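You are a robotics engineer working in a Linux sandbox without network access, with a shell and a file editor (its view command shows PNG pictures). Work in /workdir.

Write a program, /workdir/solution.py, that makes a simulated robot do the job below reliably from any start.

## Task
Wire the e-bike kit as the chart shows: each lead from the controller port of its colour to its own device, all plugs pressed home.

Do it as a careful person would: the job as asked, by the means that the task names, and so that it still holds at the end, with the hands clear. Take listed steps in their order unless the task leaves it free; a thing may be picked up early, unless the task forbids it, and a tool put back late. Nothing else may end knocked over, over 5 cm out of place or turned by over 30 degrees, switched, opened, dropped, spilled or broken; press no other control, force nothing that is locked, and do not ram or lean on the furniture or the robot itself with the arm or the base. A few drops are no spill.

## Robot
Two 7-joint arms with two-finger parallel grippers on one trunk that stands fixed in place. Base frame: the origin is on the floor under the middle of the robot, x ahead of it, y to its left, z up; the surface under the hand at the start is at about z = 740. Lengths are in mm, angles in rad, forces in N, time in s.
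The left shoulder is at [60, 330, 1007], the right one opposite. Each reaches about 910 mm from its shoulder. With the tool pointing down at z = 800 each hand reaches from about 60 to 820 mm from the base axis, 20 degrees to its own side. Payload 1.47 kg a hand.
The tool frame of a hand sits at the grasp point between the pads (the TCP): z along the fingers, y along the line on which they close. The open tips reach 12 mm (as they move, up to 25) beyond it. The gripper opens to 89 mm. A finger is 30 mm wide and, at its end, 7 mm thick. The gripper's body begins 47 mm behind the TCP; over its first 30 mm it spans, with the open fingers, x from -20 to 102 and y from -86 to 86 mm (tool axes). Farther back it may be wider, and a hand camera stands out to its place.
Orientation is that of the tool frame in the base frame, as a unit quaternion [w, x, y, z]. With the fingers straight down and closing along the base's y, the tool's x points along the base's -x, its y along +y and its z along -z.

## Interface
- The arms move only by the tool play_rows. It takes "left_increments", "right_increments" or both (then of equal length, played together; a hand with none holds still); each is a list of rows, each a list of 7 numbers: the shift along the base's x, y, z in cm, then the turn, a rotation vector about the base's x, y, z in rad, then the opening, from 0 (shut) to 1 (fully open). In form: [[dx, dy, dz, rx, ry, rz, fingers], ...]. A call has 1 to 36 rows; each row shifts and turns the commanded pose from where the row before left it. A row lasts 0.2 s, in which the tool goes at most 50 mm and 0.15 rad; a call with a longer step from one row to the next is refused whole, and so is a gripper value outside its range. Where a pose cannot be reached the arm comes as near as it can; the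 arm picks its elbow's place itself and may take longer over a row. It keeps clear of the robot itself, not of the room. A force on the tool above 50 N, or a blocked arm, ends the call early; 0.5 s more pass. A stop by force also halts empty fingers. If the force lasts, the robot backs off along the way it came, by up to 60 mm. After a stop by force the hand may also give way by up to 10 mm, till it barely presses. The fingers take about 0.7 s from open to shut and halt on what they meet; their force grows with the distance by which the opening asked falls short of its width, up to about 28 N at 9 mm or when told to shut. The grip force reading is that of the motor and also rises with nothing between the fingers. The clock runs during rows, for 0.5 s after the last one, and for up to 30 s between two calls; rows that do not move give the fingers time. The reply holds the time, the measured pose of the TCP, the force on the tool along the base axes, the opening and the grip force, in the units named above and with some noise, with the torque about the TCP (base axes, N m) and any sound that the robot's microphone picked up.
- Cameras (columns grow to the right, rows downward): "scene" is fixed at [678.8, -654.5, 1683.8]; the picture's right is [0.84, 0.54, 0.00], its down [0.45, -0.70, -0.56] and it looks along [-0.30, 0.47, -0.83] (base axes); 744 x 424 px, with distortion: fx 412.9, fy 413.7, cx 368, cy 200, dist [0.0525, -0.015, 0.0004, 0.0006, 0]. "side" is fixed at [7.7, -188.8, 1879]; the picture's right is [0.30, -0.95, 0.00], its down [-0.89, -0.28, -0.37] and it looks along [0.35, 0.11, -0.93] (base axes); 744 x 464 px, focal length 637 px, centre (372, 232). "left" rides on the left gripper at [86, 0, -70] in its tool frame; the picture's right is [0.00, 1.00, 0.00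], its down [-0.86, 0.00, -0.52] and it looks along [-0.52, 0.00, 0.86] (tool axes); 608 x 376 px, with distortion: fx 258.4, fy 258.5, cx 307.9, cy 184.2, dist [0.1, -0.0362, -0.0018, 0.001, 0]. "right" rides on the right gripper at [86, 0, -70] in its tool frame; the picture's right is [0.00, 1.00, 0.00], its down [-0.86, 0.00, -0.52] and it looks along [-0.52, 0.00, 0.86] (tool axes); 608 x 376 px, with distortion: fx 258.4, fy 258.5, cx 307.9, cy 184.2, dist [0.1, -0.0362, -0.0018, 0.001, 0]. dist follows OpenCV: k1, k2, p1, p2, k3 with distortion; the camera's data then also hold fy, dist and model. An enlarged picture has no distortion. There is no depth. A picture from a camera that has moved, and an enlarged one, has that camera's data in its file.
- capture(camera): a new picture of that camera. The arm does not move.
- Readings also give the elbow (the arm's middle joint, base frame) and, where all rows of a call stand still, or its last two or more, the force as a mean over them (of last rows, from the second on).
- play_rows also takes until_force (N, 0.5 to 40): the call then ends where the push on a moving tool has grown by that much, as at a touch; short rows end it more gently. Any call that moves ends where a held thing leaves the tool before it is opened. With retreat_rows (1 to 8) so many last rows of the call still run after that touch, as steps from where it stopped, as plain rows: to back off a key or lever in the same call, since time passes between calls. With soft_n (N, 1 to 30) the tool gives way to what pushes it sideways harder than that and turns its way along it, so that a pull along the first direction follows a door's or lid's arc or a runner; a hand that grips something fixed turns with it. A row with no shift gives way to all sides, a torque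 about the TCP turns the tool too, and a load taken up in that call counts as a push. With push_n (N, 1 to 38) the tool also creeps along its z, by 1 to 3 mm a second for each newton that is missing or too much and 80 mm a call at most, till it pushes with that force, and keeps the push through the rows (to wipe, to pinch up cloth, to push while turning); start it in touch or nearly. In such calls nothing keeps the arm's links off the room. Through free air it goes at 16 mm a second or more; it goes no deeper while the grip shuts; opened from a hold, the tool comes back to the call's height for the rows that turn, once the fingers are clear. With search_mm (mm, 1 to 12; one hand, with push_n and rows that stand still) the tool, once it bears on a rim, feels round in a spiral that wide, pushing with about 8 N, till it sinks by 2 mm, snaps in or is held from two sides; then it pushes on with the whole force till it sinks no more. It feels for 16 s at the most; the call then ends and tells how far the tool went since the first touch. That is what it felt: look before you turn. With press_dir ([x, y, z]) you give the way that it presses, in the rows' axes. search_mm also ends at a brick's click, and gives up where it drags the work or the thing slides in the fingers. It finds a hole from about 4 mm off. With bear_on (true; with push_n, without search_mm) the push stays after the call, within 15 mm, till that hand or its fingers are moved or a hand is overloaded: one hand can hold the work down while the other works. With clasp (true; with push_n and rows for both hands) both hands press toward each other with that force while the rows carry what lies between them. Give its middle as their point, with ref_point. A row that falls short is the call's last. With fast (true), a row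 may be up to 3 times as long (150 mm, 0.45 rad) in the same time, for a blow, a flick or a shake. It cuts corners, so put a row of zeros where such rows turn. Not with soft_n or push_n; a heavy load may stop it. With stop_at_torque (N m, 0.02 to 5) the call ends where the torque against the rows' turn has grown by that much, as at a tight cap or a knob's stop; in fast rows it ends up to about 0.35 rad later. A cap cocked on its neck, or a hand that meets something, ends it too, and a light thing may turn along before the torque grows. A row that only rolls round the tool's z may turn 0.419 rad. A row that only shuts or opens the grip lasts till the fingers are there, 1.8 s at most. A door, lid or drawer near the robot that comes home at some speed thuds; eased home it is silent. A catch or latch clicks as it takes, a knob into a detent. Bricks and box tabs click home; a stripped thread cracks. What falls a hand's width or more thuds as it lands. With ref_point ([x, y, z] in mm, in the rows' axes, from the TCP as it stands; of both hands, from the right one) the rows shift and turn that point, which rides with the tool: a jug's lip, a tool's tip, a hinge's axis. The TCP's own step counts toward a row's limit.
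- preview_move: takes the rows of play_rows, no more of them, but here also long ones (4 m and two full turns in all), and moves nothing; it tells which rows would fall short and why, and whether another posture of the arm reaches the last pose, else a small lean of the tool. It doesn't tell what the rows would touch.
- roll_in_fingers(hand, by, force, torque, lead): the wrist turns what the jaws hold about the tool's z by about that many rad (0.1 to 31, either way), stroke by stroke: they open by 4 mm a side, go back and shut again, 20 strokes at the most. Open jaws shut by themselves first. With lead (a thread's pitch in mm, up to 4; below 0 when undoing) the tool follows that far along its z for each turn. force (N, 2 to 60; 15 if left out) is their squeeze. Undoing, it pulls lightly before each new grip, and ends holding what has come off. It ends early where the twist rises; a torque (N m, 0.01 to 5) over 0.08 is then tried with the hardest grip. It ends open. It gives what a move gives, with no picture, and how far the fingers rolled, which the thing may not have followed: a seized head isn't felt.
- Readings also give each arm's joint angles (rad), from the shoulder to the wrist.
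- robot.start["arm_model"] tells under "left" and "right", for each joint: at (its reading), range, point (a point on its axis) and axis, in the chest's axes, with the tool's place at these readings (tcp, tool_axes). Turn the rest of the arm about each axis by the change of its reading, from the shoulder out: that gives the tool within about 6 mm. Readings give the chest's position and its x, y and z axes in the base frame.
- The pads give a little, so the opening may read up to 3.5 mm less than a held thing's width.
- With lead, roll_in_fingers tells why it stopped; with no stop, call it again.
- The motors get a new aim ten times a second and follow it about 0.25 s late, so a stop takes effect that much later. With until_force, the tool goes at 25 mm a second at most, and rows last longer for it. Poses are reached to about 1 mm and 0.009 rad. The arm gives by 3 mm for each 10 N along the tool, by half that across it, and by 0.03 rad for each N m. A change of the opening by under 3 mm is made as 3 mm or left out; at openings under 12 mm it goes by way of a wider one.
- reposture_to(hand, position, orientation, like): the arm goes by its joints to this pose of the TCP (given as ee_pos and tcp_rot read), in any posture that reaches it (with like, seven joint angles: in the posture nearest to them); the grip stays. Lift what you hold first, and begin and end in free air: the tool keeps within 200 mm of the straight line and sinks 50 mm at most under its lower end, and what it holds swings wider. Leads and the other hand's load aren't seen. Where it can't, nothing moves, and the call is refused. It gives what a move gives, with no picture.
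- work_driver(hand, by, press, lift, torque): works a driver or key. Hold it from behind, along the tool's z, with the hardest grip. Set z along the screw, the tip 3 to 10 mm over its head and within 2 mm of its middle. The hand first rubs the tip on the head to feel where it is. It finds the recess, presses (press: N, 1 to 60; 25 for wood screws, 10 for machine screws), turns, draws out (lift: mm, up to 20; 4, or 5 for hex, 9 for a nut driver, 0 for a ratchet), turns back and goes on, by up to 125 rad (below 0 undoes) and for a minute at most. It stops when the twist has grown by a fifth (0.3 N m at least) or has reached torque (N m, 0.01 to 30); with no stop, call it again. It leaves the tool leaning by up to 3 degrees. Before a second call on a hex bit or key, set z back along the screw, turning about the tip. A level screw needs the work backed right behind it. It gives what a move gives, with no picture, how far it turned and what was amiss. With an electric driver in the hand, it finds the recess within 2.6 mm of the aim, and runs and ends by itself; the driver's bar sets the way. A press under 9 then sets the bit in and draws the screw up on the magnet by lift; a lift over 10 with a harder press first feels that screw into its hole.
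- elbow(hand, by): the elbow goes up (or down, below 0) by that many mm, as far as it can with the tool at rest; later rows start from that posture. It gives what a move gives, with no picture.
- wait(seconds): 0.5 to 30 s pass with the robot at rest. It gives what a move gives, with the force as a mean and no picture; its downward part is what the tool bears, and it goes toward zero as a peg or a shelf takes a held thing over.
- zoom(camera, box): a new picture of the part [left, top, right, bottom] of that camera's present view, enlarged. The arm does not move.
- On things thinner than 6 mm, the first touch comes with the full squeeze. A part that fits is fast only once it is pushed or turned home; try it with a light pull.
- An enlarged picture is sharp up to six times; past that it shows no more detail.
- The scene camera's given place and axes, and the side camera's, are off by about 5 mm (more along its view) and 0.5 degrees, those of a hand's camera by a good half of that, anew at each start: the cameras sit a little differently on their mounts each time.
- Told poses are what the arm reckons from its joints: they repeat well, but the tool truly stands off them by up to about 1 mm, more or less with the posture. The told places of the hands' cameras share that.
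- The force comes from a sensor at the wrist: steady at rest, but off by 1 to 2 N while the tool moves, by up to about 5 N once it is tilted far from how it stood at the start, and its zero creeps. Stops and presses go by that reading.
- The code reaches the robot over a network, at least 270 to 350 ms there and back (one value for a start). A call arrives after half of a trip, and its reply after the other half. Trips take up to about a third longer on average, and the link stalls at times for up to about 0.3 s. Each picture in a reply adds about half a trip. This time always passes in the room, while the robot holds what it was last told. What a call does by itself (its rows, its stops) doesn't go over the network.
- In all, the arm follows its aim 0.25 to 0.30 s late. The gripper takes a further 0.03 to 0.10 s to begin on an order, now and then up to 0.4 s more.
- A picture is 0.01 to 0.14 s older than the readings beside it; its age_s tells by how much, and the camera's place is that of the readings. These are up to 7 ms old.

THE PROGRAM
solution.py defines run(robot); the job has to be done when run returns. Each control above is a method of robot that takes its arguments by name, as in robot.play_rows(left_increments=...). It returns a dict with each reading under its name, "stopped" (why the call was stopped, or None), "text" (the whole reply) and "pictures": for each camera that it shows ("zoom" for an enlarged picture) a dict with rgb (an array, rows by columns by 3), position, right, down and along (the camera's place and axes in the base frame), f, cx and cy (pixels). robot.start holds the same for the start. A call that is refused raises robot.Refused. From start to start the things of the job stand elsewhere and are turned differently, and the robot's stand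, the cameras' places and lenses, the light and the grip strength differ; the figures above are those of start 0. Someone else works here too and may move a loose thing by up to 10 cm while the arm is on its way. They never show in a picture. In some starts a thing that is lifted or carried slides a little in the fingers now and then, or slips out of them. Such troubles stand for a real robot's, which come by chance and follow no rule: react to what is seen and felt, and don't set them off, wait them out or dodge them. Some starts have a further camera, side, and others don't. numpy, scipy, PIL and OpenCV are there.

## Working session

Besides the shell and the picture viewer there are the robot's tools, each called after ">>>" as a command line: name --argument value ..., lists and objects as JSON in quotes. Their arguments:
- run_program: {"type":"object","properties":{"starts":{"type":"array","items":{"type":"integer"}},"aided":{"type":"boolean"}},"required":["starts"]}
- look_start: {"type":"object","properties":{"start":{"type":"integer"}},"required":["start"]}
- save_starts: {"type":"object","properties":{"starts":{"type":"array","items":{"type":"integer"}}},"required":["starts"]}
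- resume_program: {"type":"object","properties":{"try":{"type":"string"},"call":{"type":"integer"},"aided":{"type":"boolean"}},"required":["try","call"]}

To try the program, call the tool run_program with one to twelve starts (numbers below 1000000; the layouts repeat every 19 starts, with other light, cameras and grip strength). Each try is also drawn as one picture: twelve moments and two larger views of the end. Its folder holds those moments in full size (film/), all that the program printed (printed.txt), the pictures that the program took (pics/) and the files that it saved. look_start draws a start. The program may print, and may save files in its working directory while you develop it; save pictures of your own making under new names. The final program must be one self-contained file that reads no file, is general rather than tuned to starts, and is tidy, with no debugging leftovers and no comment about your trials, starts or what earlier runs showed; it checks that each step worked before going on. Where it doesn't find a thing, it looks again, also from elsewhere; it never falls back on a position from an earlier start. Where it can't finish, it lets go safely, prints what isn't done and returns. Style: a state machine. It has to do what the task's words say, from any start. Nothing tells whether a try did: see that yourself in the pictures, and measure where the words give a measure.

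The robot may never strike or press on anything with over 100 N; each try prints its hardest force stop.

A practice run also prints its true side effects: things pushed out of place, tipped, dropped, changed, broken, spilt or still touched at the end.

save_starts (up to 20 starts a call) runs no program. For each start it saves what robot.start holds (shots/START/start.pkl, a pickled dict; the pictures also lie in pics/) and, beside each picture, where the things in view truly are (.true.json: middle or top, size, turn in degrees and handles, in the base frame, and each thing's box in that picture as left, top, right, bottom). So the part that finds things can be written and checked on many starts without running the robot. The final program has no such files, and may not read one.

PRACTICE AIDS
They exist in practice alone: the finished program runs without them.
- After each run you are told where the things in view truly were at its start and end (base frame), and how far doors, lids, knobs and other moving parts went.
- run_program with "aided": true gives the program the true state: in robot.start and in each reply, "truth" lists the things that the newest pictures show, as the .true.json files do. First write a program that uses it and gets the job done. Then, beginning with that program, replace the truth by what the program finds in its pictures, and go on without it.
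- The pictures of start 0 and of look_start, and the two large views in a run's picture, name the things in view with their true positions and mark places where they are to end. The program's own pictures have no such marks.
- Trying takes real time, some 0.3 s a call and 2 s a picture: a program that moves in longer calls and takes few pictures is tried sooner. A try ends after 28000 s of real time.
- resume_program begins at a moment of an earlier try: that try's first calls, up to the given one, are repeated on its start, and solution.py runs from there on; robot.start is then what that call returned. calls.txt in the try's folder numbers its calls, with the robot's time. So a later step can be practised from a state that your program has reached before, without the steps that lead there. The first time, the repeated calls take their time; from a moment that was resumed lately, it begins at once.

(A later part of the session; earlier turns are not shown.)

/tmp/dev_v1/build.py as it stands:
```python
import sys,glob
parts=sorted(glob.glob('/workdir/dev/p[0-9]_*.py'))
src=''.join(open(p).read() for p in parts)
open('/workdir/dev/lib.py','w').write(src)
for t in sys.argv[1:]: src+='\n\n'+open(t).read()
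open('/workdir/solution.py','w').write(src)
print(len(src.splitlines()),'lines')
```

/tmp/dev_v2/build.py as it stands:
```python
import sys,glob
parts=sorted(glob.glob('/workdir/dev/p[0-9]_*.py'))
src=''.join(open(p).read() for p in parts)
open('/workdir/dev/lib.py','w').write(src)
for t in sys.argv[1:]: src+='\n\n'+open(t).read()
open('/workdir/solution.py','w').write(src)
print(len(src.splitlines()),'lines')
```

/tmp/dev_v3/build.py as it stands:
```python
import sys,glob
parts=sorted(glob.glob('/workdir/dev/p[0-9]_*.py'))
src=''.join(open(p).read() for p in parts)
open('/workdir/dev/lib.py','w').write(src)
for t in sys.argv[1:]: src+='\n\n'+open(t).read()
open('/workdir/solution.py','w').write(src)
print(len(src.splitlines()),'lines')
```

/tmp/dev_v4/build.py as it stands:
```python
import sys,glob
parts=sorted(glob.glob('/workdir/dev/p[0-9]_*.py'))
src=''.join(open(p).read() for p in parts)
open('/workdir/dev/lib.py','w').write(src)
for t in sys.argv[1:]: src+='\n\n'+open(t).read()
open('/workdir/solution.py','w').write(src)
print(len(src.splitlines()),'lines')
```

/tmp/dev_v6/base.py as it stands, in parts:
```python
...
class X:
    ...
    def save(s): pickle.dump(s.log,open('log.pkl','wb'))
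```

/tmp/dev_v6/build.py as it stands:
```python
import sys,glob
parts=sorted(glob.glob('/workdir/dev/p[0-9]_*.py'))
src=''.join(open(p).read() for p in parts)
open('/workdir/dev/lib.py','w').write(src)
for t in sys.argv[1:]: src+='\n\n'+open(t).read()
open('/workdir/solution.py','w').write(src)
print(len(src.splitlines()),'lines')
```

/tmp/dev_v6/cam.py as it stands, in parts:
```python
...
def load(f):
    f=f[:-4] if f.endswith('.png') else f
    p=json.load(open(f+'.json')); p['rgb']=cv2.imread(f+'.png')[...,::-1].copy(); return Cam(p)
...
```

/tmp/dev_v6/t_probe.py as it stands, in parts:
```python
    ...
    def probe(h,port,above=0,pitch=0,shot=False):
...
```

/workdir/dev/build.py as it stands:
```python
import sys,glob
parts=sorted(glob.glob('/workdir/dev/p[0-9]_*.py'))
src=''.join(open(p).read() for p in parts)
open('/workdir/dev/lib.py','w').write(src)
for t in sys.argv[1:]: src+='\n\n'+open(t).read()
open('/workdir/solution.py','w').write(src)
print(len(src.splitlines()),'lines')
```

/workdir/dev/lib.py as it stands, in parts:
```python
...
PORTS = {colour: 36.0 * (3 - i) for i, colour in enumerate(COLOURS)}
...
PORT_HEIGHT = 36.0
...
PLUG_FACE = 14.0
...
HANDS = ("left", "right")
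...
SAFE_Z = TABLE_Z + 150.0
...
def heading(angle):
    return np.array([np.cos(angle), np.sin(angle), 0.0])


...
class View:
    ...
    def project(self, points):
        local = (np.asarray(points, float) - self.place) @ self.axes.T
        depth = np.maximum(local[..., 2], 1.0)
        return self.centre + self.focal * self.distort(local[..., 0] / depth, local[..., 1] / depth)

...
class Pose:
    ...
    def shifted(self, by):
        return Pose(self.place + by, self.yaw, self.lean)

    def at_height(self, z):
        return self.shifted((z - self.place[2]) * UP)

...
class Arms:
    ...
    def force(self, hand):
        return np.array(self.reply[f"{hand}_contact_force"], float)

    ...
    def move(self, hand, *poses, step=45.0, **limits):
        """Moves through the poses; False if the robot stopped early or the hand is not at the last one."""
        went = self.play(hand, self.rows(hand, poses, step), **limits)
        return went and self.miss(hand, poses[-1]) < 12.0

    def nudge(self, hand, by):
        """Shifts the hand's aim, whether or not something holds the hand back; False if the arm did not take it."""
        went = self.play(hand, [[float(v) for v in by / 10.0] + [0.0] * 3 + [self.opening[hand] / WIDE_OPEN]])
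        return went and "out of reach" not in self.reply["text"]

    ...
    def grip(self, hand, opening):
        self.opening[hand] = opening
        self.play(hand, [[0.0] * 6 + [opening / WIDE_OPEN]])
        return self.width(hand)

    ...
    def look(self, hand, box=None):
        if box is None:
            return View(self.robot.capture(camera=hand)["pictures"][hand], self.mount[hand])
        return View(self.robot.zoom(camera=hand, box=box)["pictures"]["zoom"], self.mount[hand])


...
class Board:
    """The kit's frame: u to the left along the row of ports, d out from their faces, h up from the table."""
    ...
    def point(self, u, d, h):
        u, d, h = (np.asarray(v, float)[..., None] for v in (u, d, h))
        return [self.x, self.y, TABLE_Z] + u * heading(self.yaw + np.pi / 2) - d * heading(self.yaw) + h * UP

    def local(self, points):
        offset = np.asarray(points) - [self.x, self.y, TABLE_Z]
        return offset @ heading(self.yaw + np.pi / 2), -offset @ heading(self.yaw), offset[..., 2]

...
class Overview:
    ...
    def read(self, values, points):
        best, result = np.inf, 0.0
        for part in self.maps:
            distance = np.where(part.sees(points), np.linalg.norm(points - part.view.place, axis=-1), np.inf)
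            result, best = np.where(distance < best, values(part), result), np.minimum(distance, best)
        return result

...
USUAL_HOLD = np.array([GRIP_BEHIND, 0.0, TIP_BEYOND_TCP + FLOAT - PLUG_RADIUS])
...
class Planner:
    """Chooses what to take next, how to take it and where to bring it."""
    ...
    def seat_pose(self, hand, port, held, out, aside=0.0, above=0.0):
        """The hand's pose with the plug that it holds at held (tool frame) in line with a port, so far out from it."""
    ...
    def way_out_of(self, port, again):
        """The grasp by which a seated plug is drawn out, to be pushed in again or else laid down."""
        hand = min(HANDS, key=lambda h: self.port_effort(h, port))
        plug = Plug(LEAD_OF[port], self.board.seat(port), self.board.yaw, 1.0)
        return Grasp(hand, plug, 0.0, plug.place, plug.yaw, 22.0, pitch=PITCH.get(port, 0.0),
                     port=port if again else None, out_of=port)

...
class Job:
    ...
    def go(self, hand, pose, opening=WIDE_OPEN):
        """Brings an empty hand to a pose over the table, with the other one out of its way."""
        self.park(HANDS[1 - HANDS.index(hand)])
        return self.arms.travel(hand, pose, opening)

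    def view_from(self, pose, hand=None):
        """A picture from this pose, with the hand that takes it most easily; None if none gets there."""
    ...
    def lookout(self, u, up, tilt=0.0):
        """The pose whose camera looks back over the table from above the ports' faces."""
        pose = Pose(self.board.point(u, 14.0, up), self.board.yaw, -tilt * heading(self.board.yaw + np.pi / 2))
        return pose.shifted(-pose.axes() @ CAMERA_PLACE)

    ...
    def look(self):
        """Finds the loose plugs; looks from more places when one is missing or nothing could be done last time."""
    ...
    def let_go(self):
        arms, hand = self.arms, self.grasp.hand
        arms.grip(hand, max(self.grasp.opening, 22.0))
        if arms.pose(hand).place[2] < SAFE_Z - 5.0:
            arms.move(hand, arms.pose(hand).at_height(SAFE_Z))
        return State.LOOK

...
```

View /workdir/runs/027_start1906/film.png

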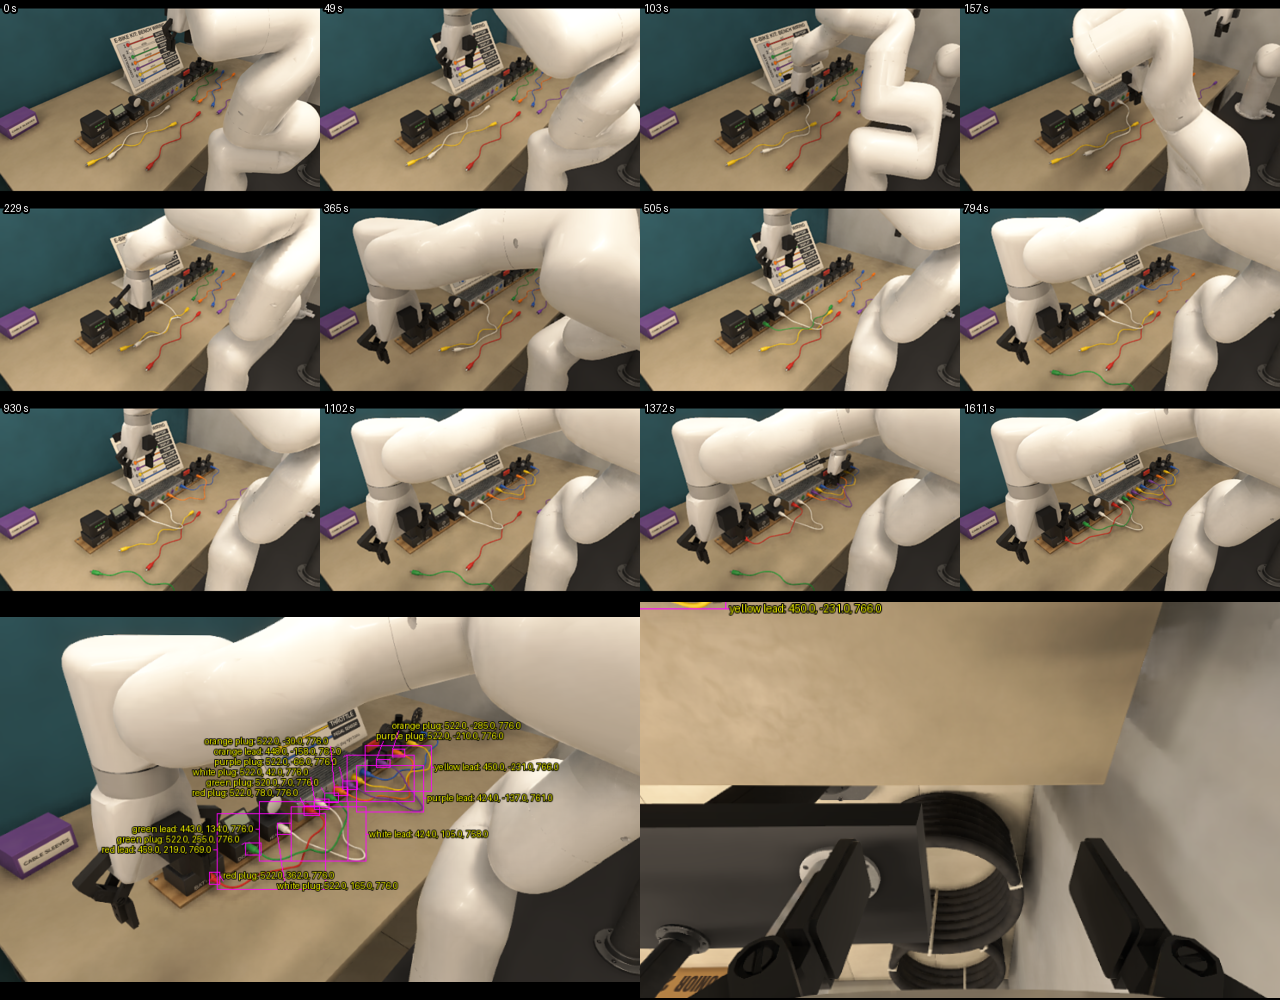

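```bash
cd /workdir; sed -n 885,1010p runs/027_start1906/trace.txt | cut -c1-170; ls runs/027_start1906/pics | tail -8
```

```text
   loose g(496,96)/26/0.95
== CHOOSE #680
   GRASP left green port=green cable=0 spot=(494,102,7.0) yaw=26 open=26 roll=0.00 pitch=0.00 lane=100 like=0.95
== AIM #681
     #682 t1419 l n7 uf=None -> (494,101,149.7) F[-0.4, -0.1, 1.0] w25.5 j7 0.12  
     #683 zoom left 
   GRASP left green port=green cable=0 spot=(493,103,7.0) yaw=26 open=26 roll=0.00 pitch=0.00 lane=100 like=0.98
== TAKE #683
     #684 t1420 l n1 uf=None -> (493,104,149.5) F[-0.3, 0.0, 0.5] w25.5 j7 0.13  
     #685 t1426 l n3 uf=6.0 -> (494,103,44.6) F[-0.3, 0.0, 1.0] w25.5 j7 0.10  
     #686 t1427 l n4 uf=3.0 -> (493,104,31.6) F[-0.2, -0.3, 0.7] w25.5 j7 0.09  
     #687 t1430 l n11 uf=3.0 -> (493,102,24.9) F[-0.5, -0.3, 0.5] w25.5 j7 0.09  STOP stopped in row 9 (left hand): the force on the tool changed by as much
     #688 t1432 l n1 uf=None -> (493,104,24.9) F[-0.1, 0.0, 0.5] w25.5 j7 0.09  
     #689 t1433 l n1 uf=None -> (494,104,25.0) F[-0.2, -0.2, 0.7] w14.1 j7 0.07  
   held [ 6.3  0.  18. ]
== CARRY #689
     #690 t1459 l n17 uf=6.0 -> (38,35,54.1) F[-0.4, 0.1, 0.6] w14.1 j7 0.77  
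== PUSH #690
     #691 t1460 l n1 uf=8.0 -> (37,38,54.2) F[-0.5, 0.4, 0.5] w14.1 j7 0.79  
     #692 t1461 l n1 uf=None -> (37,33,53.9) F[-0.7, 0.3, 0.3] w14.1 j7 0.79  
     #693 t1462 l n1 uf=None -> (37,31,53.9) F[-0.5, 0.1, 0.4] w14.1 j7 0.78  
     #694 t1463 l n1 uf=None -> (36,29,53.6) F[-1.2, 0.6, 0.1] w14.1 j7 0.78  
     #695 t1464 l n1 uf=None -> (36,28,53.8) F[-3.3, 1.2, 1.3] w14.1 j7 0.78  
     #696 t1465 l n1 uf=None -> (36,28,53.7) F[-5.0, 0.5, 0.6] w14.1 j7 0.78  
     #697 t1466 l n1 uf=None -> (36,27,54.0) F[-6.7, 1.8, 1.5] w14.1 j7 0.78  
     #698 t1467 l n1 uf=None -> (36,27,54.1) F[-7.8, 1.4, 0.6] w14.1 j7 0.77  
     #699 t1468 l n1 uf=None -> (36,25,54.0) F[-9.8, 1.1, 1.3] w14.1 j7 0.77  
     #700 t1470 l n1 uf=None -> (36,25,54.0) F[-12.9, 2.1, 1.6] w14.1 j7 0.77  
     #701 t1471 l n1 uf=None -> (36,24,54.0) F[-14.2, 1.8, 1.9] w14.1 j7 0.76  
     #702 t1472 l n1 uf=None -> (36,24,54.3) F[-15.9, 2.0, 1.3] w14.1 j7 0.76  
     #703 t1473 l n1 uf=None -> (37,20,54.3) F[-11.2, -0.6, -2.6] w14.1 j7 0.75 HEARD snap 
     #704 t1474 l n1 uf=None -> (37,20,54.4) F[-15.5, 1.7, -0.4] w14.1 j7 0.75  
     #705 t1475 l n1 uf=None -> (37,20,53.9) F[-5.4, 2.7, 2.0] w14.1 j7 0.77  
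   PUSHED LET_GO calls 15 grip 27.9
== LET_GO #705
     #706 t1477 l n1 uf=None -> (37,20,54.0) F[-0.2, 0.2, 0.7] w25.9 j7 0.77  
     #707 t1478 l n3 uf=None -> (37,18,149.5) F[0.1, 0.0, 0.5] w25.9 j7 0.72  
== LOOK #707
     #708 t1481 l n8 uf=None -> (280,98,312.8) F[0.1, 0.3, 0.8] w88.8 j7 0.17  
     #709 capture left 
     #710 t1484 l n8 uf=None -> (569,205,260.4) F[-0.1, 0.0, 0.7] w88.8 j7 -0.47  
     #711 t1486 r n7 uf=None -> (-279,98,312.8) F[0.6, -0.3, 0.6] w88.8 j7 0.05  
     #712 capture right 
   loose g(125,298)/90/0.24C
== CHOOSE #712
     #713 t1490 r n7 uf=None -> (-512,203,259.9) F[0.7, -0.2, 0.6] w88.8 j7 -0.48  
   GRASP left green port=None cable=58 spot=(84,270,2.0) yaw=343 open=20 roll=0.00 pitch=0.00 lane=85 like=0.24
== AIM #714
     #715 t1494 l n13 uf=None -> (83,270,150.1) F[-0.1, 0.2, 1.0] w19.6 j7 0.44  
     #716 zoom left 
   GRASP left green port=None cable=58 spot=(90,268,2.0) yaw=343 open=20 roll=0.00 pitch=0.00 lane=85 like=0.24
== TAKE #716
     #717 t1495 l n1 uf=None -> (90,267,150.0) F[-0.1, 0.4, 0.5] w19.6 j7 0.42  
     #718 t1500 l n3 uf=6.0 -> (90,268,44.1) F[-0.1, 0.2, 0.7] w19.6 j7 0.57  
     #719 t1502 l n4 uf=3.0 -> (90,268,31.5) F[0.0, 0.3, 0.9] w19.6 j7 0.63  
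     #720 t1505 l n11 uf=3.0 -> (90,268,24.9) F[0.0, -0.1, 1.0] w19.6 j7 0.66  STOP stopped in row 9 (left hand): the force on the tool changed by as much
     #721 t1506 l n1 uf=None -> (90,268,26.2) F[0.0, -0.2, 0.7] w19.6 j7 0.65  
     #722 t1507 l n1 uf=None -> (90,268,26.1) F[-0.1, -0.1, 0.7] w3.0 j7 0.65  
   held [-39.3  -0.   19.2]
== LAY_DOWN #722
     #724 t1518 l n7 uf=5.0 -> (250,154,65.4) F[1.8, -3.1, 0.5] w3.0 j7 0.22  STOP stopped in row 7 (left hand): the force on the tool changed by as much
     #725 t1520 l n1 uf=5.0 -> (231,170,65.2) F[0.3, 0.0, 0.6] w3.0 j7 0.25  
     #726 t1523 l n10 uf=4.0 -> (231,170,27.1) F[0.1, -0.1, 0.9] w3.0 j7 0.32  
== LET_GO #726
     #727 t1524 l n1 uf=None -> (231,170,27.3) F[-0.1, 0.1, 0.7] w21.5 j7 0.32  
     #728 t1526 l n3 uf=None -> (230,170,149.9) F[0.2, 0.4, 1.0] w21.5 j7 0.20  
== LOOK #728
     #729 t1528 l n6 uf=None -> (280,98,312.7) F[0.1, 0.0, 0.3] w88.4 j7 0.15  
     #730 capture left 
     #731 t1531 l n8 uf=None -> (569,206,259.9) F[0.2, 0.1, 0.4] w88.4 j7 -0.51  
     #732 t1533 r n7 uf=None -> (-280,98,312.7) F[0.6, -0.5, 0.6] w88.8 j7 0.04  
     #733 capture right 
   loose g(256,233)/-179/0.96
== CHOOSE #733
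   GRASP right green port=display cable=0 spot=(256,227,7.0) yaw=-179 open=26 roll=0.00 pitch=0.00 lane=85 like=0.96
== AIM #734
     #735 t1540 r n26 uf=None -> (255,227,150.0) F[0.7, 0.1, 0.2] w26.3 j7 -1.83  
     #736 zoom right 
   GRASP right green port=display cable=0 spot=(255,228,7.0) yaw=-179 open=26 roll=0.00 pitch=0.00 lane=85 like=0.98
== TAKE #736
     #737 t1542 r n1 uf=None -> (255,228,150.6) F[0.8, -0.1, 0.6] w26.3 j7 -1.81  
     #738 t1547 r n3 uf=6.0 -> (254,228,44.0) F[0.8, -0.2, 0.5] w26.3 j7 -1.77  
     #739 t1549 r n4 uf=3.0 -> (255,228,31.3) F[0.6, -0.4, 0.6] w26.3 j7 -1.76  
     #740 t1552 r n11 uf=3.0 -> (255,228,24.8) F[0.7, -0.3, 1.0] w26.3 j7 -1.76  STOP stopped in row 10 (right hand): the force on the tool changed by as mu
     #741 t1553 r n1 uf=None -> (255,228,25.7) F[0.8, -0.1, 0.6] w26.3 j7 -1.76  
     #742 t1554 r n1 uf=None -> (255,228,25.7) F[0.9, -0.1, 0.7] w14.4 j7 -1.76  
   held [ 6.4  0.  18.7]
== CARRY #742
     #743 t1566 r n33 uf=6.0 -> (279,39,54.3) F[0.4, 0.0, 0.6] w14.4 j7 0.73  
== PUSH #743
     #744 t1567 r n1 uf=8.0 -> (279,39,54.7) F[0.9, -0.2, 0.5] w14.4 j7 0.73  
     #745 t1568 r n1 uf=None -> (279,35,53.9) F[1.0, 0.0, 0.5] w14.4 j7 0.72  
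     #746 t1569 r n1 uf=None -> (279,33,54.2) F[0.6, 0.1, 0.5] w14.4 j7 0.72  
     #747 t1570 r n1 uf=None -> (280,31,54.1) F[0.5, 0.0, 0.2] w14.4 j7 0.72  
     #748 t1572 r n1 uf=None -> (280,30,53.8) F[0.7, 0.5, -0.1] w14.4 j7 0.72  
     #749 t1573 r n1 uf=None -> (280,28,53.7) F[-2.7, -1.3, 1.5] w14.4 j7 0.72  
     #750 t1574 r n1 uf=None -> (280,28,53.8) F[-3.4, -1.4, 0.9] w14.4 j7 0.72  
     #751 t1575 r n1 uf=None -> (280,27,54.1) F[-5.1, -0.7, 0.1] w14.4 j7 0.72  
     #752 t1576 r n1 uf=None -> (280,26,54.0) F[-6.2, -2.3, 0.4] w14.4 j7 0.72  
     #753 t1577 r n1 uf=None -> (280,26,54.1) F[-7.9, -2.3, 1.0] w14.4 j7 0.72  
     #754 t1578 r n1 uf=None -> (280,25,54.3) F[-9.5, -1.9, 0.2] w14.4 j7 0.72  
     #755 t1579 r n1 uf=None -> (280,25,54.3) F[-11.9, -3.3, 0.7] w14.4 j7 0.72  
     #756 t1580 r n1 uf=None -> (280,24,54.4) F[-13.6, -2.6, 0.5] w14.4 j7 0.71  
     #757 t1581 r n1 uf=None -> (280,23,54.3) F[-10.7, 1.4, -3.5] w14.4 j7 0.71  
     #758 t1582 r n1 uf=None -> (280,20,54.3) F[-12.6, -1.0, 0.0] w14.4 j7 0.71 HEARD snap 
     #759 t1584 r n1 uf=None -> (280,20,54.4) F[-16.9, -4.4, 1.6] w14.1 j7 0.71  
     #760 t1585 r n1 uf=None -> (280,20,53.9) F[-1.8, -0.6, 0.4] w14.1 j7 0.72  
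   PUSHED LET_GO calls 17 grip 28.1
== LET_GO #760
     #761 t1586 r n1 uf=None -> (280,19,53.7) F[1.0, -0.3, 0.7] w25.5 j7 0.72  
     #762 t1588 r n3 uf=None -> (280,19,149.7) F[1.0, -0.1, 0.6] w25.5 j7 0.76  
== LOOK #762
== INSPECT #762
     #763 t1594 r n20 uf=None -> (-510,201,260.8) F[0.8, -0.3, 0.6] w88.8 j7 -0.25  
     #764 t1596 l n9 uf=None -> (289,90,152.4) F[-0.1, 0.3, 0.7] w88.4 j7 0.17  
     #765 capture left 
     #766 t1600 l n9 uf=None -> (570,205,260.7) F[0.1, 0.1, 0.6] w88.4 j7 -0.51  
     #767 t1604 r n13 uf=None -> (-1,90,152.0) F[0.9, -0.3, 0.6] w88.8 j7 0.80  
     #768 capture right 
     #769 t1608 r n8 uf=None -> (-290,88,153.4) F[1.0, -0.3, 0.6] w88.8 j7 0.18  
     #770 capture right 
   INSPECTED -> FINISH 14 g:-1.5/0.99 w:-0.3/0.97 r:-1.3/0.97 w:-1.3/0.84 r:-0.9/0.97 g:0.7/0.98 p:-1.4/0.99 b:-0.9/0.99 y:-0.1/0.89 o:-0.4/0.96 p:-1.7/0.98 o:-1.2/0.88 b
== FINISH #770
     #771 t1611 r n8 uf=None -> (-510,204,259.9) F[1.0, 0.0, 0.5] w88.8 j7 -0.30  
796_zoom.json
796_zoom.png
825_left.json
825_left.png
828_right.json
828_right.png
830_right.json
830_right.png
```

```bash
cd /workdir; for r in runs/027_* runs/020_* runs/023_*; do echo -n "$r "; grep INSPECTED $r/trace.txt | tail -1 | sed 's/.*FINISH 14//; s/\/[01]\.[0-9]*//g'; done
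```

```text
runs/027_start1900  g:-0.8 w:0.2 r:-0.3 o:-1.6 p:-2.2 r:-2.1 b:-2.2 y:-1.5 g:-2.3 w:-2.4 o:-0.9 p:-1.5 b:-1.5 y:-0.8
runs/027_start1901  g:-0.8 r:-0.6 w:0.5 r:-0.7 w:-0.9 y:-0.0 b:-0.7 p:-0.8 o:-0.2 g:-0.9 b:-0.4 o:0.3 y:0.3 p:-0.6
runs/027_start1902  g:-2.2 r:-2.3 w:-0.3 y:-0.0 r:-1.4 p:-0.8 g:-1.3 o:-0.5 w:-1.7 b:-0.6 b:-0.2 y:0.2 o:-0.1 p:-0.9
runs/027_start1905  g:-1.5 r:-1.4 w:-1.1 g:-1.9 p:-1.6 o:-1.1 w:-2.4 y:-0.2 r:-1.6 b:-1.4 b:-1.4 y:-0.8 p:-1.9 o:-1.2
runs/027_start1906  g:-1.5 w:-0.3 r:-1.3 w:-1.3 r:-0.9 g:0.7 p:-1.4 b:-0.9 y:-0.1 o:-0.4 p:-1.7 o:-1.2 b:-2.0 y:-0.8
runs/027_start1907  g:-1.8 w:-0.2 r:-1.9 b:-1.6 g:-2.2 r:-2.1 p:-1.7 y:-0.3 w:-3.3 o:-1.4 b:-2.2 p:-2.7 o:-1.9 y:-1.4
runs/027_start1908  r:-2.2 g:-1.8 w:-0.9 w:-1.7 g:-2.6 b:-2.0 p:-2.2 o:-1.6 r:-2.6 y:-0.9 p:-1.4 o:-0.5 y:-0.7 b:-0.6
runs/027_start1909  g:-2.2 r:-2.6 w:-0.6 b:-0.5 r:-1.3 p:-0.6 w:-2.9 y:0.0 o:-0.1 g:-1.1 o:0.2 b:-0.0 p:-0.5 y:0.3
runs/027_start1910  g:-2.1 w:-1.4 r:-1.4 r:-1.3 y:-0.9 p:-2.2 o:-1.5 w:-1.7 b:-2.7 g:-2.0 o:0.2 p:-0.4 y:0.2 b:-0.5
runs/027_start1911  w:-0.9 g:-1.7 r:-1.5 r:-0.6 w:-1.6 p:-0.6 o:0.1 b:0.1 g:-0.7 y:0.1 b:0.2 y:0.1 p:-0.8 o:0.1
runs/027_start1912  r:-2.8 w:-1.5 g:-2.3 o:-2.4 r:-3.7 y:-0.9 p:-3.3 g:-3.6 w:-3.1 b:-0.1 p:-3.6 b:-2.2 o:-2.1 y:-1.5
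runs/027_start1914  w:-0.3 g:-0.8 r:-0.2 w:-2.2 r:-1.5 p:-1.5 y:-0.2 o:-0.9 b:-1.5 g:-1.7 b:-2.2 y:-1.5 p:-2.3 o:-1.5
runs/020_start19  r:-0.7 g:-0.7 w:0.2 p:0.1 b:0.3 g:-0.1 r:0.0 y:0.8 w:-1.4 o:0.8 y:0.8 b:0.1 o:0.5 p:-0.6
runs/020_start20  g:-0.9 r:-1.3 w:-0.7 r:-1.0 y:-0.1 g:-1.3 o:-0.5 p:-0.9 b:-0.7 w:-0.0 y:-0.8 b:-1.4 p:-1.9 o:-0.8
runs/020_start21  r:0.6 w:0.6 g:0.1 w:-1.7 p:-1.4 r:-1.0 g:-1.4 b:-1.5 o:-0.7 y:-0.7 o:-1.2 b:-2.0 p:-1.4 y:-0.8
runs/020_start22  g:0.5 w:1.2 r:0.8 o:-0.1 r:-0.5 p:-1.3 y:-0.2 b:-1.3 w:-2.1 g:-0.9 o:-0.9 y:-0.7 b:-2.2 p:-1.6
runs/020_start24  r:-1.0 g:-1.4 w:-1.5 o:-1.1 p:-1.5 y:-0.9 r:-1.3 b:-1.9 w:-2.3 g:-1.7 p:-1.5 o:-0.7 b:-2.1 y:-0.8
runs/020_start26  w:-0.8 g:-2.2 r:-2.1 b:-1.8 p:-1.6 y:-0.8 g:-2.0 r:-1.7 o:-1.3 w:-3.0 b:-1.4 o:-0.1 p:-0.7 y:-0.1
runs/020_start28  g:-1.7 w:-0.2 r:-2.0 w:-1.1 b:-1.0 g:-1.5 p:-1.3 o:-0.8 y:-0.2 r:-1.8 o:-0.0 p:-0.8 b:-0.7 y:0.0
runs/020_start29  g:-0.7 w:-0.1 r:-0.5 p:-0.8 b:-1.2 r:-0.8 g:-1.0 y:-0.1 w:-2.3 o:-0.5 o:-0.5 b:-1.4 y:-0.6 p:-1.1
runs/020_start30  r:-1.7 w:-0.8 g:-1.9 r:-0.4 o:-0.2 w:-1.0 b:-1.2 g:-0.8 y:-0.2 p:-1.2 o:0.8 b:-0.5 y:0.7 p:0.5
runs/020_start33  w:-1.6 g:-2.9 r:-3.7 y:-0.8 o:-1.9 r:-3.3 g:-2.8 b:-1.3 p:-2.2 w:-3.8 p:-1.9 o:-0.3 y:0.2 b:0.3
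runs/020_start34  r:-2.0 g:-1.5 w:0.0 r:-2.0 y:-0.1 b:-0.6 p:-1.2 w:-2.3 o:-0.9 g:-1.6 o:-0.2 p:-1.5 y:0.2 b:-0.0
runs/020_start36  g:-1.0 r:-0.7 w:-0.1 b:-1.3 g:-1.4 y:-0.1 p:-1.3 o:-0.6 r:-0.9 w:-2.4 o:-0.4 y:-0.1 b:-1.4 p:-1.4
runs/023_start101  r:-0.9 g:-0.6 w:-0.0 y:-0.6 o:-0.6 g:-1.4 p:-1.3 w:-1.6 r:-1.4 b:-0.6 o:0.0 b:-0.5 y:0.1 p:-1.1
runs/023_start102  w:-0.7 g:-1.6 r:-1.6 o:-0.6 w:-2.4 y:-0.1 g:-1.4 b:-1.3 r:-1.3 p:-1.2 b:-0.1 p:-1.4 o:-0.1 y:0.1
runs/023_start103  r:-1.3 w:-0.7 g:-1.4 y:-0.6 b:-0.7 g:-1.4 p:-0.9 r:-1.2 w:-2.7 o:-0.6 b:-0.8 p:-1.3 y:-0.0 o:-0.5
runs/023_start107  g:0.1 w:0.7 r:0.6 p:-0.8 b:-0.7 g:-1.3 r:-1.0 y:-0.2 w:-1.0 o:-0.3 p:-0.7 y:0.0 b:-0.5 o:1.6
runs/023_start108  w:0.2 r:-0.6 g:-0.4 r:-1.4 w:-1.6 y:-0.6 b:-0.8 o:-0.6 g:-1.4 p:-1.3 y:-0.7 b:-1.4 o:-0.6 p:-1.5
runs/023_start109  r:-1.2 w:-0.3 g:-1.5 b:-1.3 y:-0.2 o:-0.6 r:-1.2 p:-0.9 w:-2.1 g:-1.3 y:-0.8 o:-1.2 p:-2.0 b:-2.0
runs/023_start110  r:-3.0 g:-2.8 w:-1.4 o:-2.1 r:-2.8 g:-3.0 y:-1.5 b:-2.8 w:-2.4 p:-2.8 o:-1.5 y:-1.5 b:-2.4 p:-2.9
runs/023_start111  g:-0.5 w:0.0 r:-0.0 w:-3.0 p:-0.2 r:0.1 b:-0.5 g:-0.1 o:0.4 y:-0.0 b:0.1 p:0.2 o:1.0 y:0.9
runs/023_start112  w:-0.3 r:-1.4 g:-2.0 o:-1.5 b:-2.3 g:-2.4 y:-0.9 w:-3.0 r:-2.0 p:-2.3 b:-1.4 p:-0.7 o:-0.1 y:-0.1
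runs/023_start113  w:-0.1 g:-1.5 r:-1.3 o:-1.5 p:-2.1 g:-2.2 r:-2.0 w:-0.4 b:-2.0 y:-0.8 p:-2.0 y:-0.7 o:-1.3 b:-2.1
runs/023_start98  r:0.3 w:0.9 g:0.2 y:-0.8 g:-2.1 p:-1.5 r:-2.0 b:-1.5 w:-2.3 o:-1.1 p:-2.0 b:-1.9 y:-0.7 o:-1.3
runs/023_start99  r:1.0 w:0.8 g:0.2 o:-0.8 w:-2.0 y:-0.2 p:-1.3 g:-1.5 b:-1.3 r:-1.4 b:-1.5 p:-2.2 y:-0.8 o:-1.3
```

```bash
cd /workdir; python3 -c "
from PIL import Image
a=Image.open('runs/027_start1906/pics/828_right.png'); print(a.size)
b=a.crop((120,0,490,130)).resize((1480,520),Image.LANCZOS)
c=Image.new('RGB',(1480,520+376)); c.paste(b,(0,0)); c.paste(a,(0,520)); c.paste(Image.open('runs/027_start1906/pics/825_left.png'),(620,520)); c.save('/tmp/m.png')"; tail -12 runs/027_start1906/calls.txt | cut -c1-150
```

```text
(608, 376)
760 1584.6 s play_rows
761 1585.9 s play_rows
762 1588.1 s play_rows
763 1593.8 s play_rows
764 1596.5 s play_rows
765 1596.8 s capture
766 1599.8 s play_rows
767 1604.1 s play_rows
768 1604.4 s capture
769 1608.1 s play_rows
770 1608.4 s capture
771 1611.2 s play_rows
```

View /tmp/m.png

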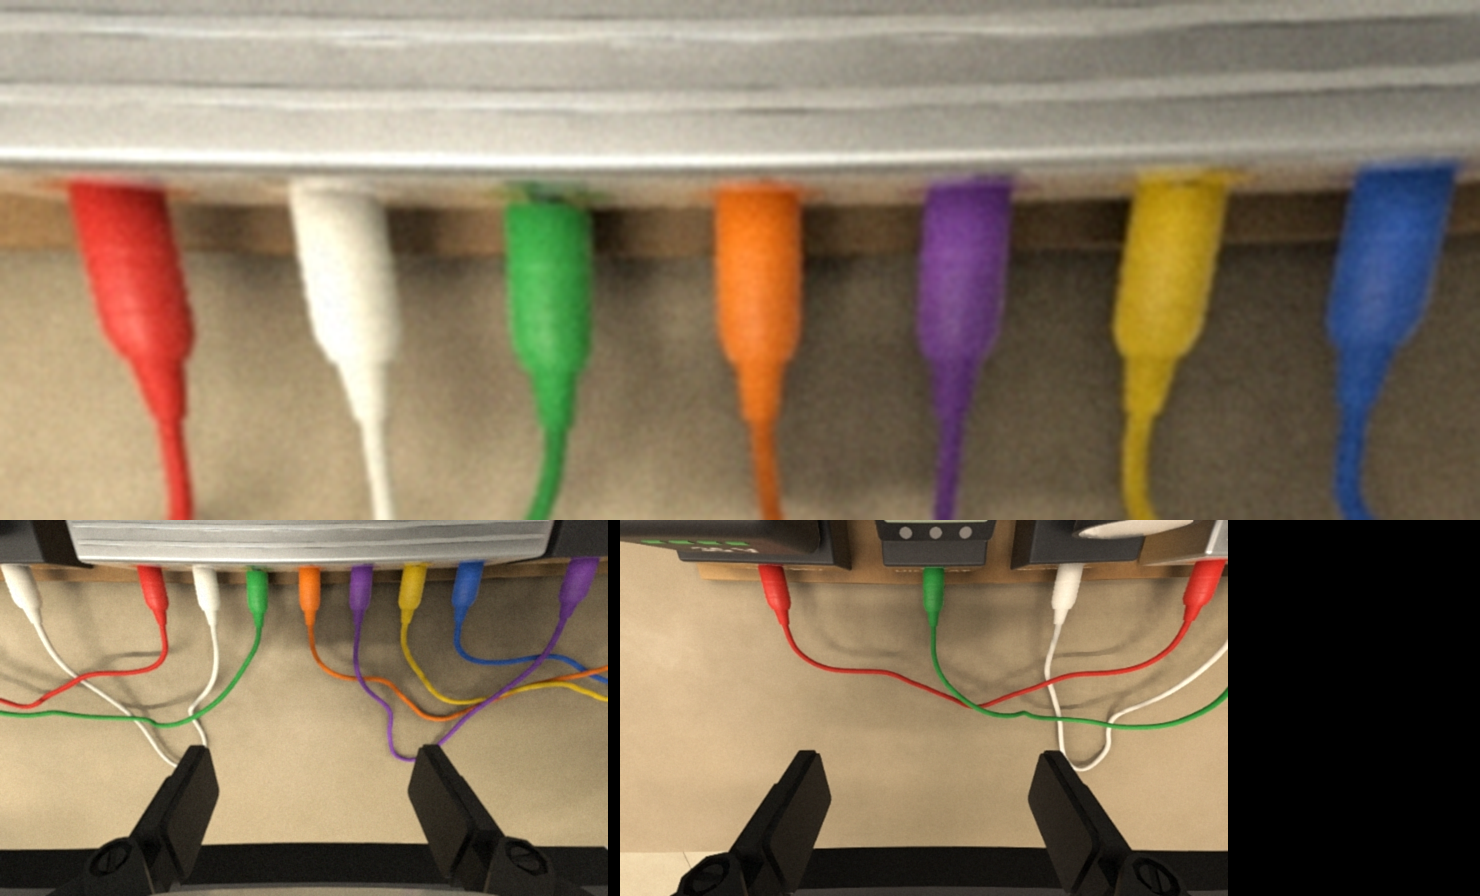

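```bash
cd /workdir; cat dev/t_probe2.py; ls shots | head -3; ls shots/0 shots/0/* | head -20; python3 - <<'E'
import json,glob
f=glob.glob('/workdir/shots/0/**/*.true.json',recursive=True)[0]; print(open(f).read()[:900])
E
```

```text
def run(robot):
    import pickle
    A=Arms(robot); h=min(HANDS,key=A.width); out={}
    out['full']=A.look(h).picture
    out['zoom']=A.look(h,[248,130,368,230]).picture
    p=A.pose(h); tip=p.place+p.axes()@[15,0,19.]
    for cam in ('scene','side'):
        try:
            v=View(robot.capture(camera=cam)['pictures'][cam]); c=v.project(tip); 
            out[cam]=robot.zoom(camera=cam,box=[int(c[0]-40),int(c[1]-28),int(c[0]+40),int(c[1]+28)])['pictures']['zoom']
        except robot.Refused as e: pass
    out['pose']=(p.place,p.axes()); out['hand']=h
    pickle.dump(out,open('inhand.pkl','wb'))
0
1
10
shots/0/start.pkl

shots/0:
pics
start.pkl

shots/0/pics:
000_left.json
000_left.png
000_left.true.json
000_right.json
000_right.png
000_right.true.json
000_scene.json
000_scene.png
000_scene.true.json
000_side.json
000_side.png
000_side.true.json
{"time_s": 0.0, "things": [{"name": "red lead", "centre": [232.0, 217.0, 743.0], "corners": [[225.0, 56.0, 747.0], [224.0, 378.0, 747.0], [224.0, 378.0, 747.0], [225.0, 56.0, 747.0]], "top_z": 747.0, "box": [114, 265, 275, 317]}, {"name": "red plug", "centre": [225.0, 36.0, 747.0], "size": [14.0, 14.0, 46.0], "yaw": 180.0, "tilt": 90, "foot_top_z": [740.0, 755.0], "box": [274, 315, 299, 326]}, {"name": "red plug", "centre": [224.0, 399.0, 747.0], "size": [14.0, 14.0, 46.0], "yaw": 0.0, "tilt": 90, "foot_top_z": [740.0, 755.0], "box": [92, 256, 116, 267]}, {"name": "green lead", "centre": [392.0, -275.0, 743.0], "corners": [[385.0, -436.0, 747.0], [385.0, -114.0, 747.0], [385.0, -114.0, 747.0],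 [385.0, -436.0, 747.0]], "top_z": 747.0, "box": [393, 263, 562, 316]}, {"name": "green plug", "centre": [385.0, -93.0, 747.0], "size": [14.0, 14.0, 46.0], "yaw": 0.0, "tilt": 90, "foot_top_z": [740
```

```bash
cd /workdir; cat > dev/t_probe3.py <<'E'
import pickle
def _setup(robot,run):
    s=pickle.load(open('/workdir/runs/%s/snap.pkl'%run,'rb')) if False else SNAP
    j=Job(robot); j.board=Board(*s['board']); j.arms.mount={h:np.array(m) for h,m in s['mount'].items()}
    j.planner=Planner(j.arms,{h:Board(*b) for h,b in s['boards'].items()}); j.planner.seated=set(PORTS)
    return j
def _pics(j,out,tag,outs=(5.0,),middles=(290.,0.,-290.)):
    for middle in middles:
        for d in outs:
            pose=j.lookout(middle,235.,0.15).shifted((14.-d)*heading(j.board.yaw))
            v=j.view_from(pose)
            hand=min(HANDS,key=lambda h:np.linalg.norm(j.arms.pose(h).place-pose.place))
            out.append((tag,None,d,hand,v.picture))
            for p in PORTS:
                if abs(PORTS[p]-middle)<145:
                    c=v.project(j.board.point(PORTS[p],12.,PORT_HEIGHT))
                    out.append((tag,p,d,hand,j.arms.look(hand,[int(c[0]-51),int(c[1]-31),int(c[0]+51),int(c[1]+32)]).picture))
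def _st(j,h,txt):
    r=j.arms.reply; print(txt,'%.1f %.2f %.1f'%tuple(j.planner.boards[h].local(np.array(r[h+'_ee_pos']))),r[h+'_contact_force'],r.get('heard') or '')
def _grab(j,port):
    g=j.planner.way_out_of(port,True); h=g.hand; j.grasp=g
    pose=j.planner.seat_pose(h,port,USUAL_HOLD,PLUG_FACE)
    j.go(h,pose.at_height(SAFE_Z),22.); j.arms.move(h,pose,until_force=6.); _st(j,h,'open'); j.arms.grip(h,0.); _st(j,h,'shut'); return h
def run(robot):
    j=_setup(robot,None); out=[]; A=j.arms
    _pics(j,out,'a',(14.,5.))
    h=_grab(j,'green'); inw=heading(j.board.yaw)
    for k in range(9):
        A.nudge(h,1.0*inw); _st(j,h,'push')
        if A.force(h)[0]<-17: break
    for i in range(k+1): A.nudge(h,-1.0*inw); _st(j,h,'back'); 
    j.let_go()
    _pics(j,out,'b',middles=(0.,))
    h=_grab(j,'yellow')
    for k in range(16):
        A.nudge(h,-0.7*inw); _st(j,h,'pull')
    for k in range(24):
        A.nudge(h,0.7*inw); _st(j,h,'push')
    pickle.dump(out,open('probe.pkl','wb'))
E
python3 - <<'E'
import pickle
s=pickle.load(open('/workdir/runs/027_start1906/snap.pkl','rb'))
S=dict(board=tuple(map(float,s['board'])),boards={h:tuple(map(float,b)) for h,b in s['boards'].items()},mount={h:[float(x) for x in m] for h,m in s['mount'].items()})
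open('/tmp/tail.py','w').write('SNAP=%r\n'%S+open('/workdir/dev/t_probe3.py').read())
E
python3 dev/build.py /tmp/tail.py
```

```text
1533 lines
```

>>> resume_program --try "027_start1906" --call 762

```text
start 1906: the program ran to its end; ended at 1726 s after 119 calls; force stops 0; side effects: eb yellow lead b is still touched; picture: runs/028_start1906/film.png
truly, at the start (base frame, mm): red lead middle [346.0, 150.0, 743.0]; red plug middle [357.0, -31.0, 747.0], turned -175.0 degrees; red plug middle [321.0, 331.0, 747.0], turned 6.0 degrees; green lead middle [487.0, -296.0, 743.0]; green plug middle [442.0, -119.0, 747.0], turned 12.0 degrees; green plug middle [517.0, -475.0, 747.0], turned -168.0 degrees; white lead middle [483.0, 206.0, 744.0]; white plug middle [493.0, 24.0, 747.0], turned -175.0 degrees; white plug middle [459.0, 386.0, 747.0], turned -4.0 degrees; purple lead middle [292.0, -289.0, 743.0]; purple plug middle [293.0, -107.0, 747.0], turned -2.0 degrees; purple plug middle [276.0, -470.0, 747.0], turned 177.0 degrees; orange lead middle [409.0, -303.0, 743.0]; orange plug middle [406.0, -121.0, 747.0], turned -1.0 degrees; orange plug middle [410.0, -486.0, 747.0], turned -174.0 degrees; yellow lead middle [449.0, 275.0, 743.0]
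truly, at the end (base frame, mm): red lead middle [459.0, 219.0, 769.0]; red plug middle [522.0, 78.0, 776.0], turned -85.0 degrees; red plug middle [522.0, 362.0, 776.0], turned -90.0 degrees; green lead middle [444.0, 133.0, 776.0]; green plug middle [522.0, 6.0, 776.0], turned -90.0 degrees; green plug middle [522.0, 255.0, 776.0], turned -90.0 degrees; white lead middle [424.0, 105.0, 758.0]; white plug middle [522.0, 42.0, 776.0], turned -90.0 degrees; white plug middle [522.0, 165.0, 776.0], turned 87.0 degrees; purple lead middle [424.0, -137.0, 761.0]; purple plug middle [522.0, -66.0, 776.0], turned 83.0 degrees; purple plug middle [522.0, -210.0, 776.0], turned -85.0 degrees; orange lead middle [448.0, -158.0, 762.0]; orange plug middle [522.0, -30.0, 776.0], turned -98.0 degrees; orange plug middle [522.0, -285.0, 776.0], turned -90.0 degrees; yellow lead middle [448.0, -232.0, 765.0]
open 35.8 19.29 55.8 [0.0, -0.2, 0.8] 
shut 35.9 19.19 55.7 [-0.1, -0.2, 0.8] 
push 35.9 19.19 55.7 [-1.8, -1.1, 1.0] 
push 35.9 19.09 55.8 [-4.7, -0.5, 2.2] 
push 35.8 18.99 55.9 [-6.5, 0.8, 3.4] 
push 35.9 18.99 55.9 [-7.3, 0.4, 3.6] 
push 35.6 18.79 55.8 [-8.9, 0.7, 4.3] 
push 35.6 18.49 55.8 [-9.1, 0.6, 4.1] 
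push 35.6 17.39 56.0 [-11.1, 2.5, 5.2] 
push 35.6 17.39 56.0 [-12.8, 2.3, 5.7] 
push 35.6 17.29 56.1 [-15.7, 3.5, 6.9] 
back 35.6 17.29 56.0 [-13.1, 2.2, 5.5] 
back 35.6 17.39 56.0 [-9.9, 1.2, 4.0] 
back 35.6 17.39 56.0 [-10.1, 1.2, 4.3] 
back 35.7 17.39 55.9 [-7.4, 0.1, 3.3] 
back 35.7 17.49 55.9 [-4.7, -0.8, 1.9] 
back 35.7 17.49 55.9 [-3.6, -0.1, 2.1] 
back 35.7 17.49 55.8 [-2.4, -1.5, 0.9] 
back 35.8 17.59 55.8 [0.8, -2.5, 0.9] 
back 35.8 17.59 55.8 [2.0, -2.1, 0.8] 
open -71.8 20.21 55.0 [1.2, -0.2, 0.6] 
shut -71.0 20.91 54.8 [-0.8, 1.7, 1.1] 
pull -71.0 20.91 54.8 [-0.8, 1.4, 1.0] 
pull -71.0 21.01 54.7 [2.2, 2.3, 0.8] 
pull -71.0 21.01 54.7 [2.2, 2.3, 0.6] 
pull -71.0 21.01 54.7 [5.1, 2.7, 0.8] 
pull -71.0 21.01 54.7 [5.0, 2.6, 0.7] 
pull -71.0 21.11 54.6 [7.8, 3.0, 0.6] 
pull -71.0 21.11 54.6 [7.7, 3.1, 0.8] 
pull -71.0 21.21 54.6 [10.0, 3.4, 0.6] 
pull -71.0 21.21 54.6 [10.1, 3.4, 0.8] 
pull -71.2 21.71 54.9 [10.5, 4.3, 0.6] 
pull -71.3 22.41 54.7 [10.3, 4.3, 0.5] 
pull -71.3 23.31 54.7 [10.4, 4.2, 0.6] 
pull -71.4 24.21 54.8 [10.6, 4.2, 0.6] 
pull -71.5 29.91 54.7 [0.0, 2.1, 0.6] pop
pull -72.1 30.61 54.8 [1.0, -0.1, 0.4] 
pull -71.9 30.71 54.8 [1.0, 0.0, 0.4] 
push -71.9 30.71 54.8 [1.2, -0.1, 0.3] 
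push -71.2 30.11 54.7 [1.0, 0.1, 0.7] 
push -71.3 30.01 54.8 [-0.6, 1.6, 1.0] 
push -71.3 29.11 54.7 [-1.0, 1.7, 0.7] 
push -71.2 28.71 54.7 [-1.4, 1.7, 0.5] 
push -71.1 28.41 54.8 [-2.5, 1.0, 1.4] 
push -71.2 28.01 54.9 [-3.3, 1.4, 1.5] 
push -71.2 27.91 54.9 [-3.7, 1.3, 1.7] 
push -71.0 27.21 54.9 [-5.0, 0.2, 2.5] 
push -70.9 27.21 54.9 [-6.2, -0.1, 2.9] 
push -71.0 27.01 54.9 [-6.9, 0.5, 3.2] 
push -70.9 26.11 54.9 [-7.2, 0.2, 3.2] 
push -71.0 26.01 54.9 [-7.3, 0.8, 3.1] 
push -71.0 25.71 54.9 [-9.7, 0.4, 4.4] 
push -71.0 25.71 54.9 [-9.8, 0.5, 4.6] 
push -70.9 25.51 55.0 [-11.5, -0.8, 5.7] 
push -70.9 25.31 55.0 [-12.7, -0.2, 5.9] 
push -70.9 25.31 55.0 [-12.6, -0.2, 5.9] 
push -70.8 25.11 54.8 [-14.2, -1.1, 6.8] 
push -70.9 25.01 54.7 [-15.4, -0.5, 7.5] 
push -70.8 25.01 54.2 [-16.6, -1.4, 8.0] 
push -70.8 24.91 54.1 [-17.4, -0.5, 7.2] 
push -70.8 24.71 53.9 [-18.8, -1.6, 7.7] 
push -70.8 24.71 53.8 [-18.5, -1.5, 7.4]
```

```bash
cd /workdir; python3 dev/build.py; ls runs/028_start1906; python3 - <<'E'
import pickle,numpy as np
from PIL import Image,ImageDraw
o=pickle.load(open('/workdir/runs/028_start1906/probe.pkl','rb'))
z=[x for x in o if x[1]]
print(len(z),z[0][4]['rgb'].shape)
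W,H=200,170
im=Image.new('RGB',(W*7,H*5)); D=ImageDraw.Draw(im)
for i,(tag,p,d,h,pic) in enumerate(z):
    a=Image.fromarray(pic['rgb']); w,hh=a.size
    a=a.crop((w//2-130,hh//2-170,w//2+130,hh//2+51)).resize((W,H),Image.LANCZOS)
    im.paste(a,(W*(i%7),H*(i//7))); D.text((W*(i%7)+2,H*(i//7)+2),'%s %s %d'%(tag,p,d),fill=(0,255,255))
im.save('/tmp/m.png')
E
```

```text
1491 lines
calls.txt
film
film.png
pics
printed.txt
probe.pkl
solution.py
35 (378, 608, 3)
```

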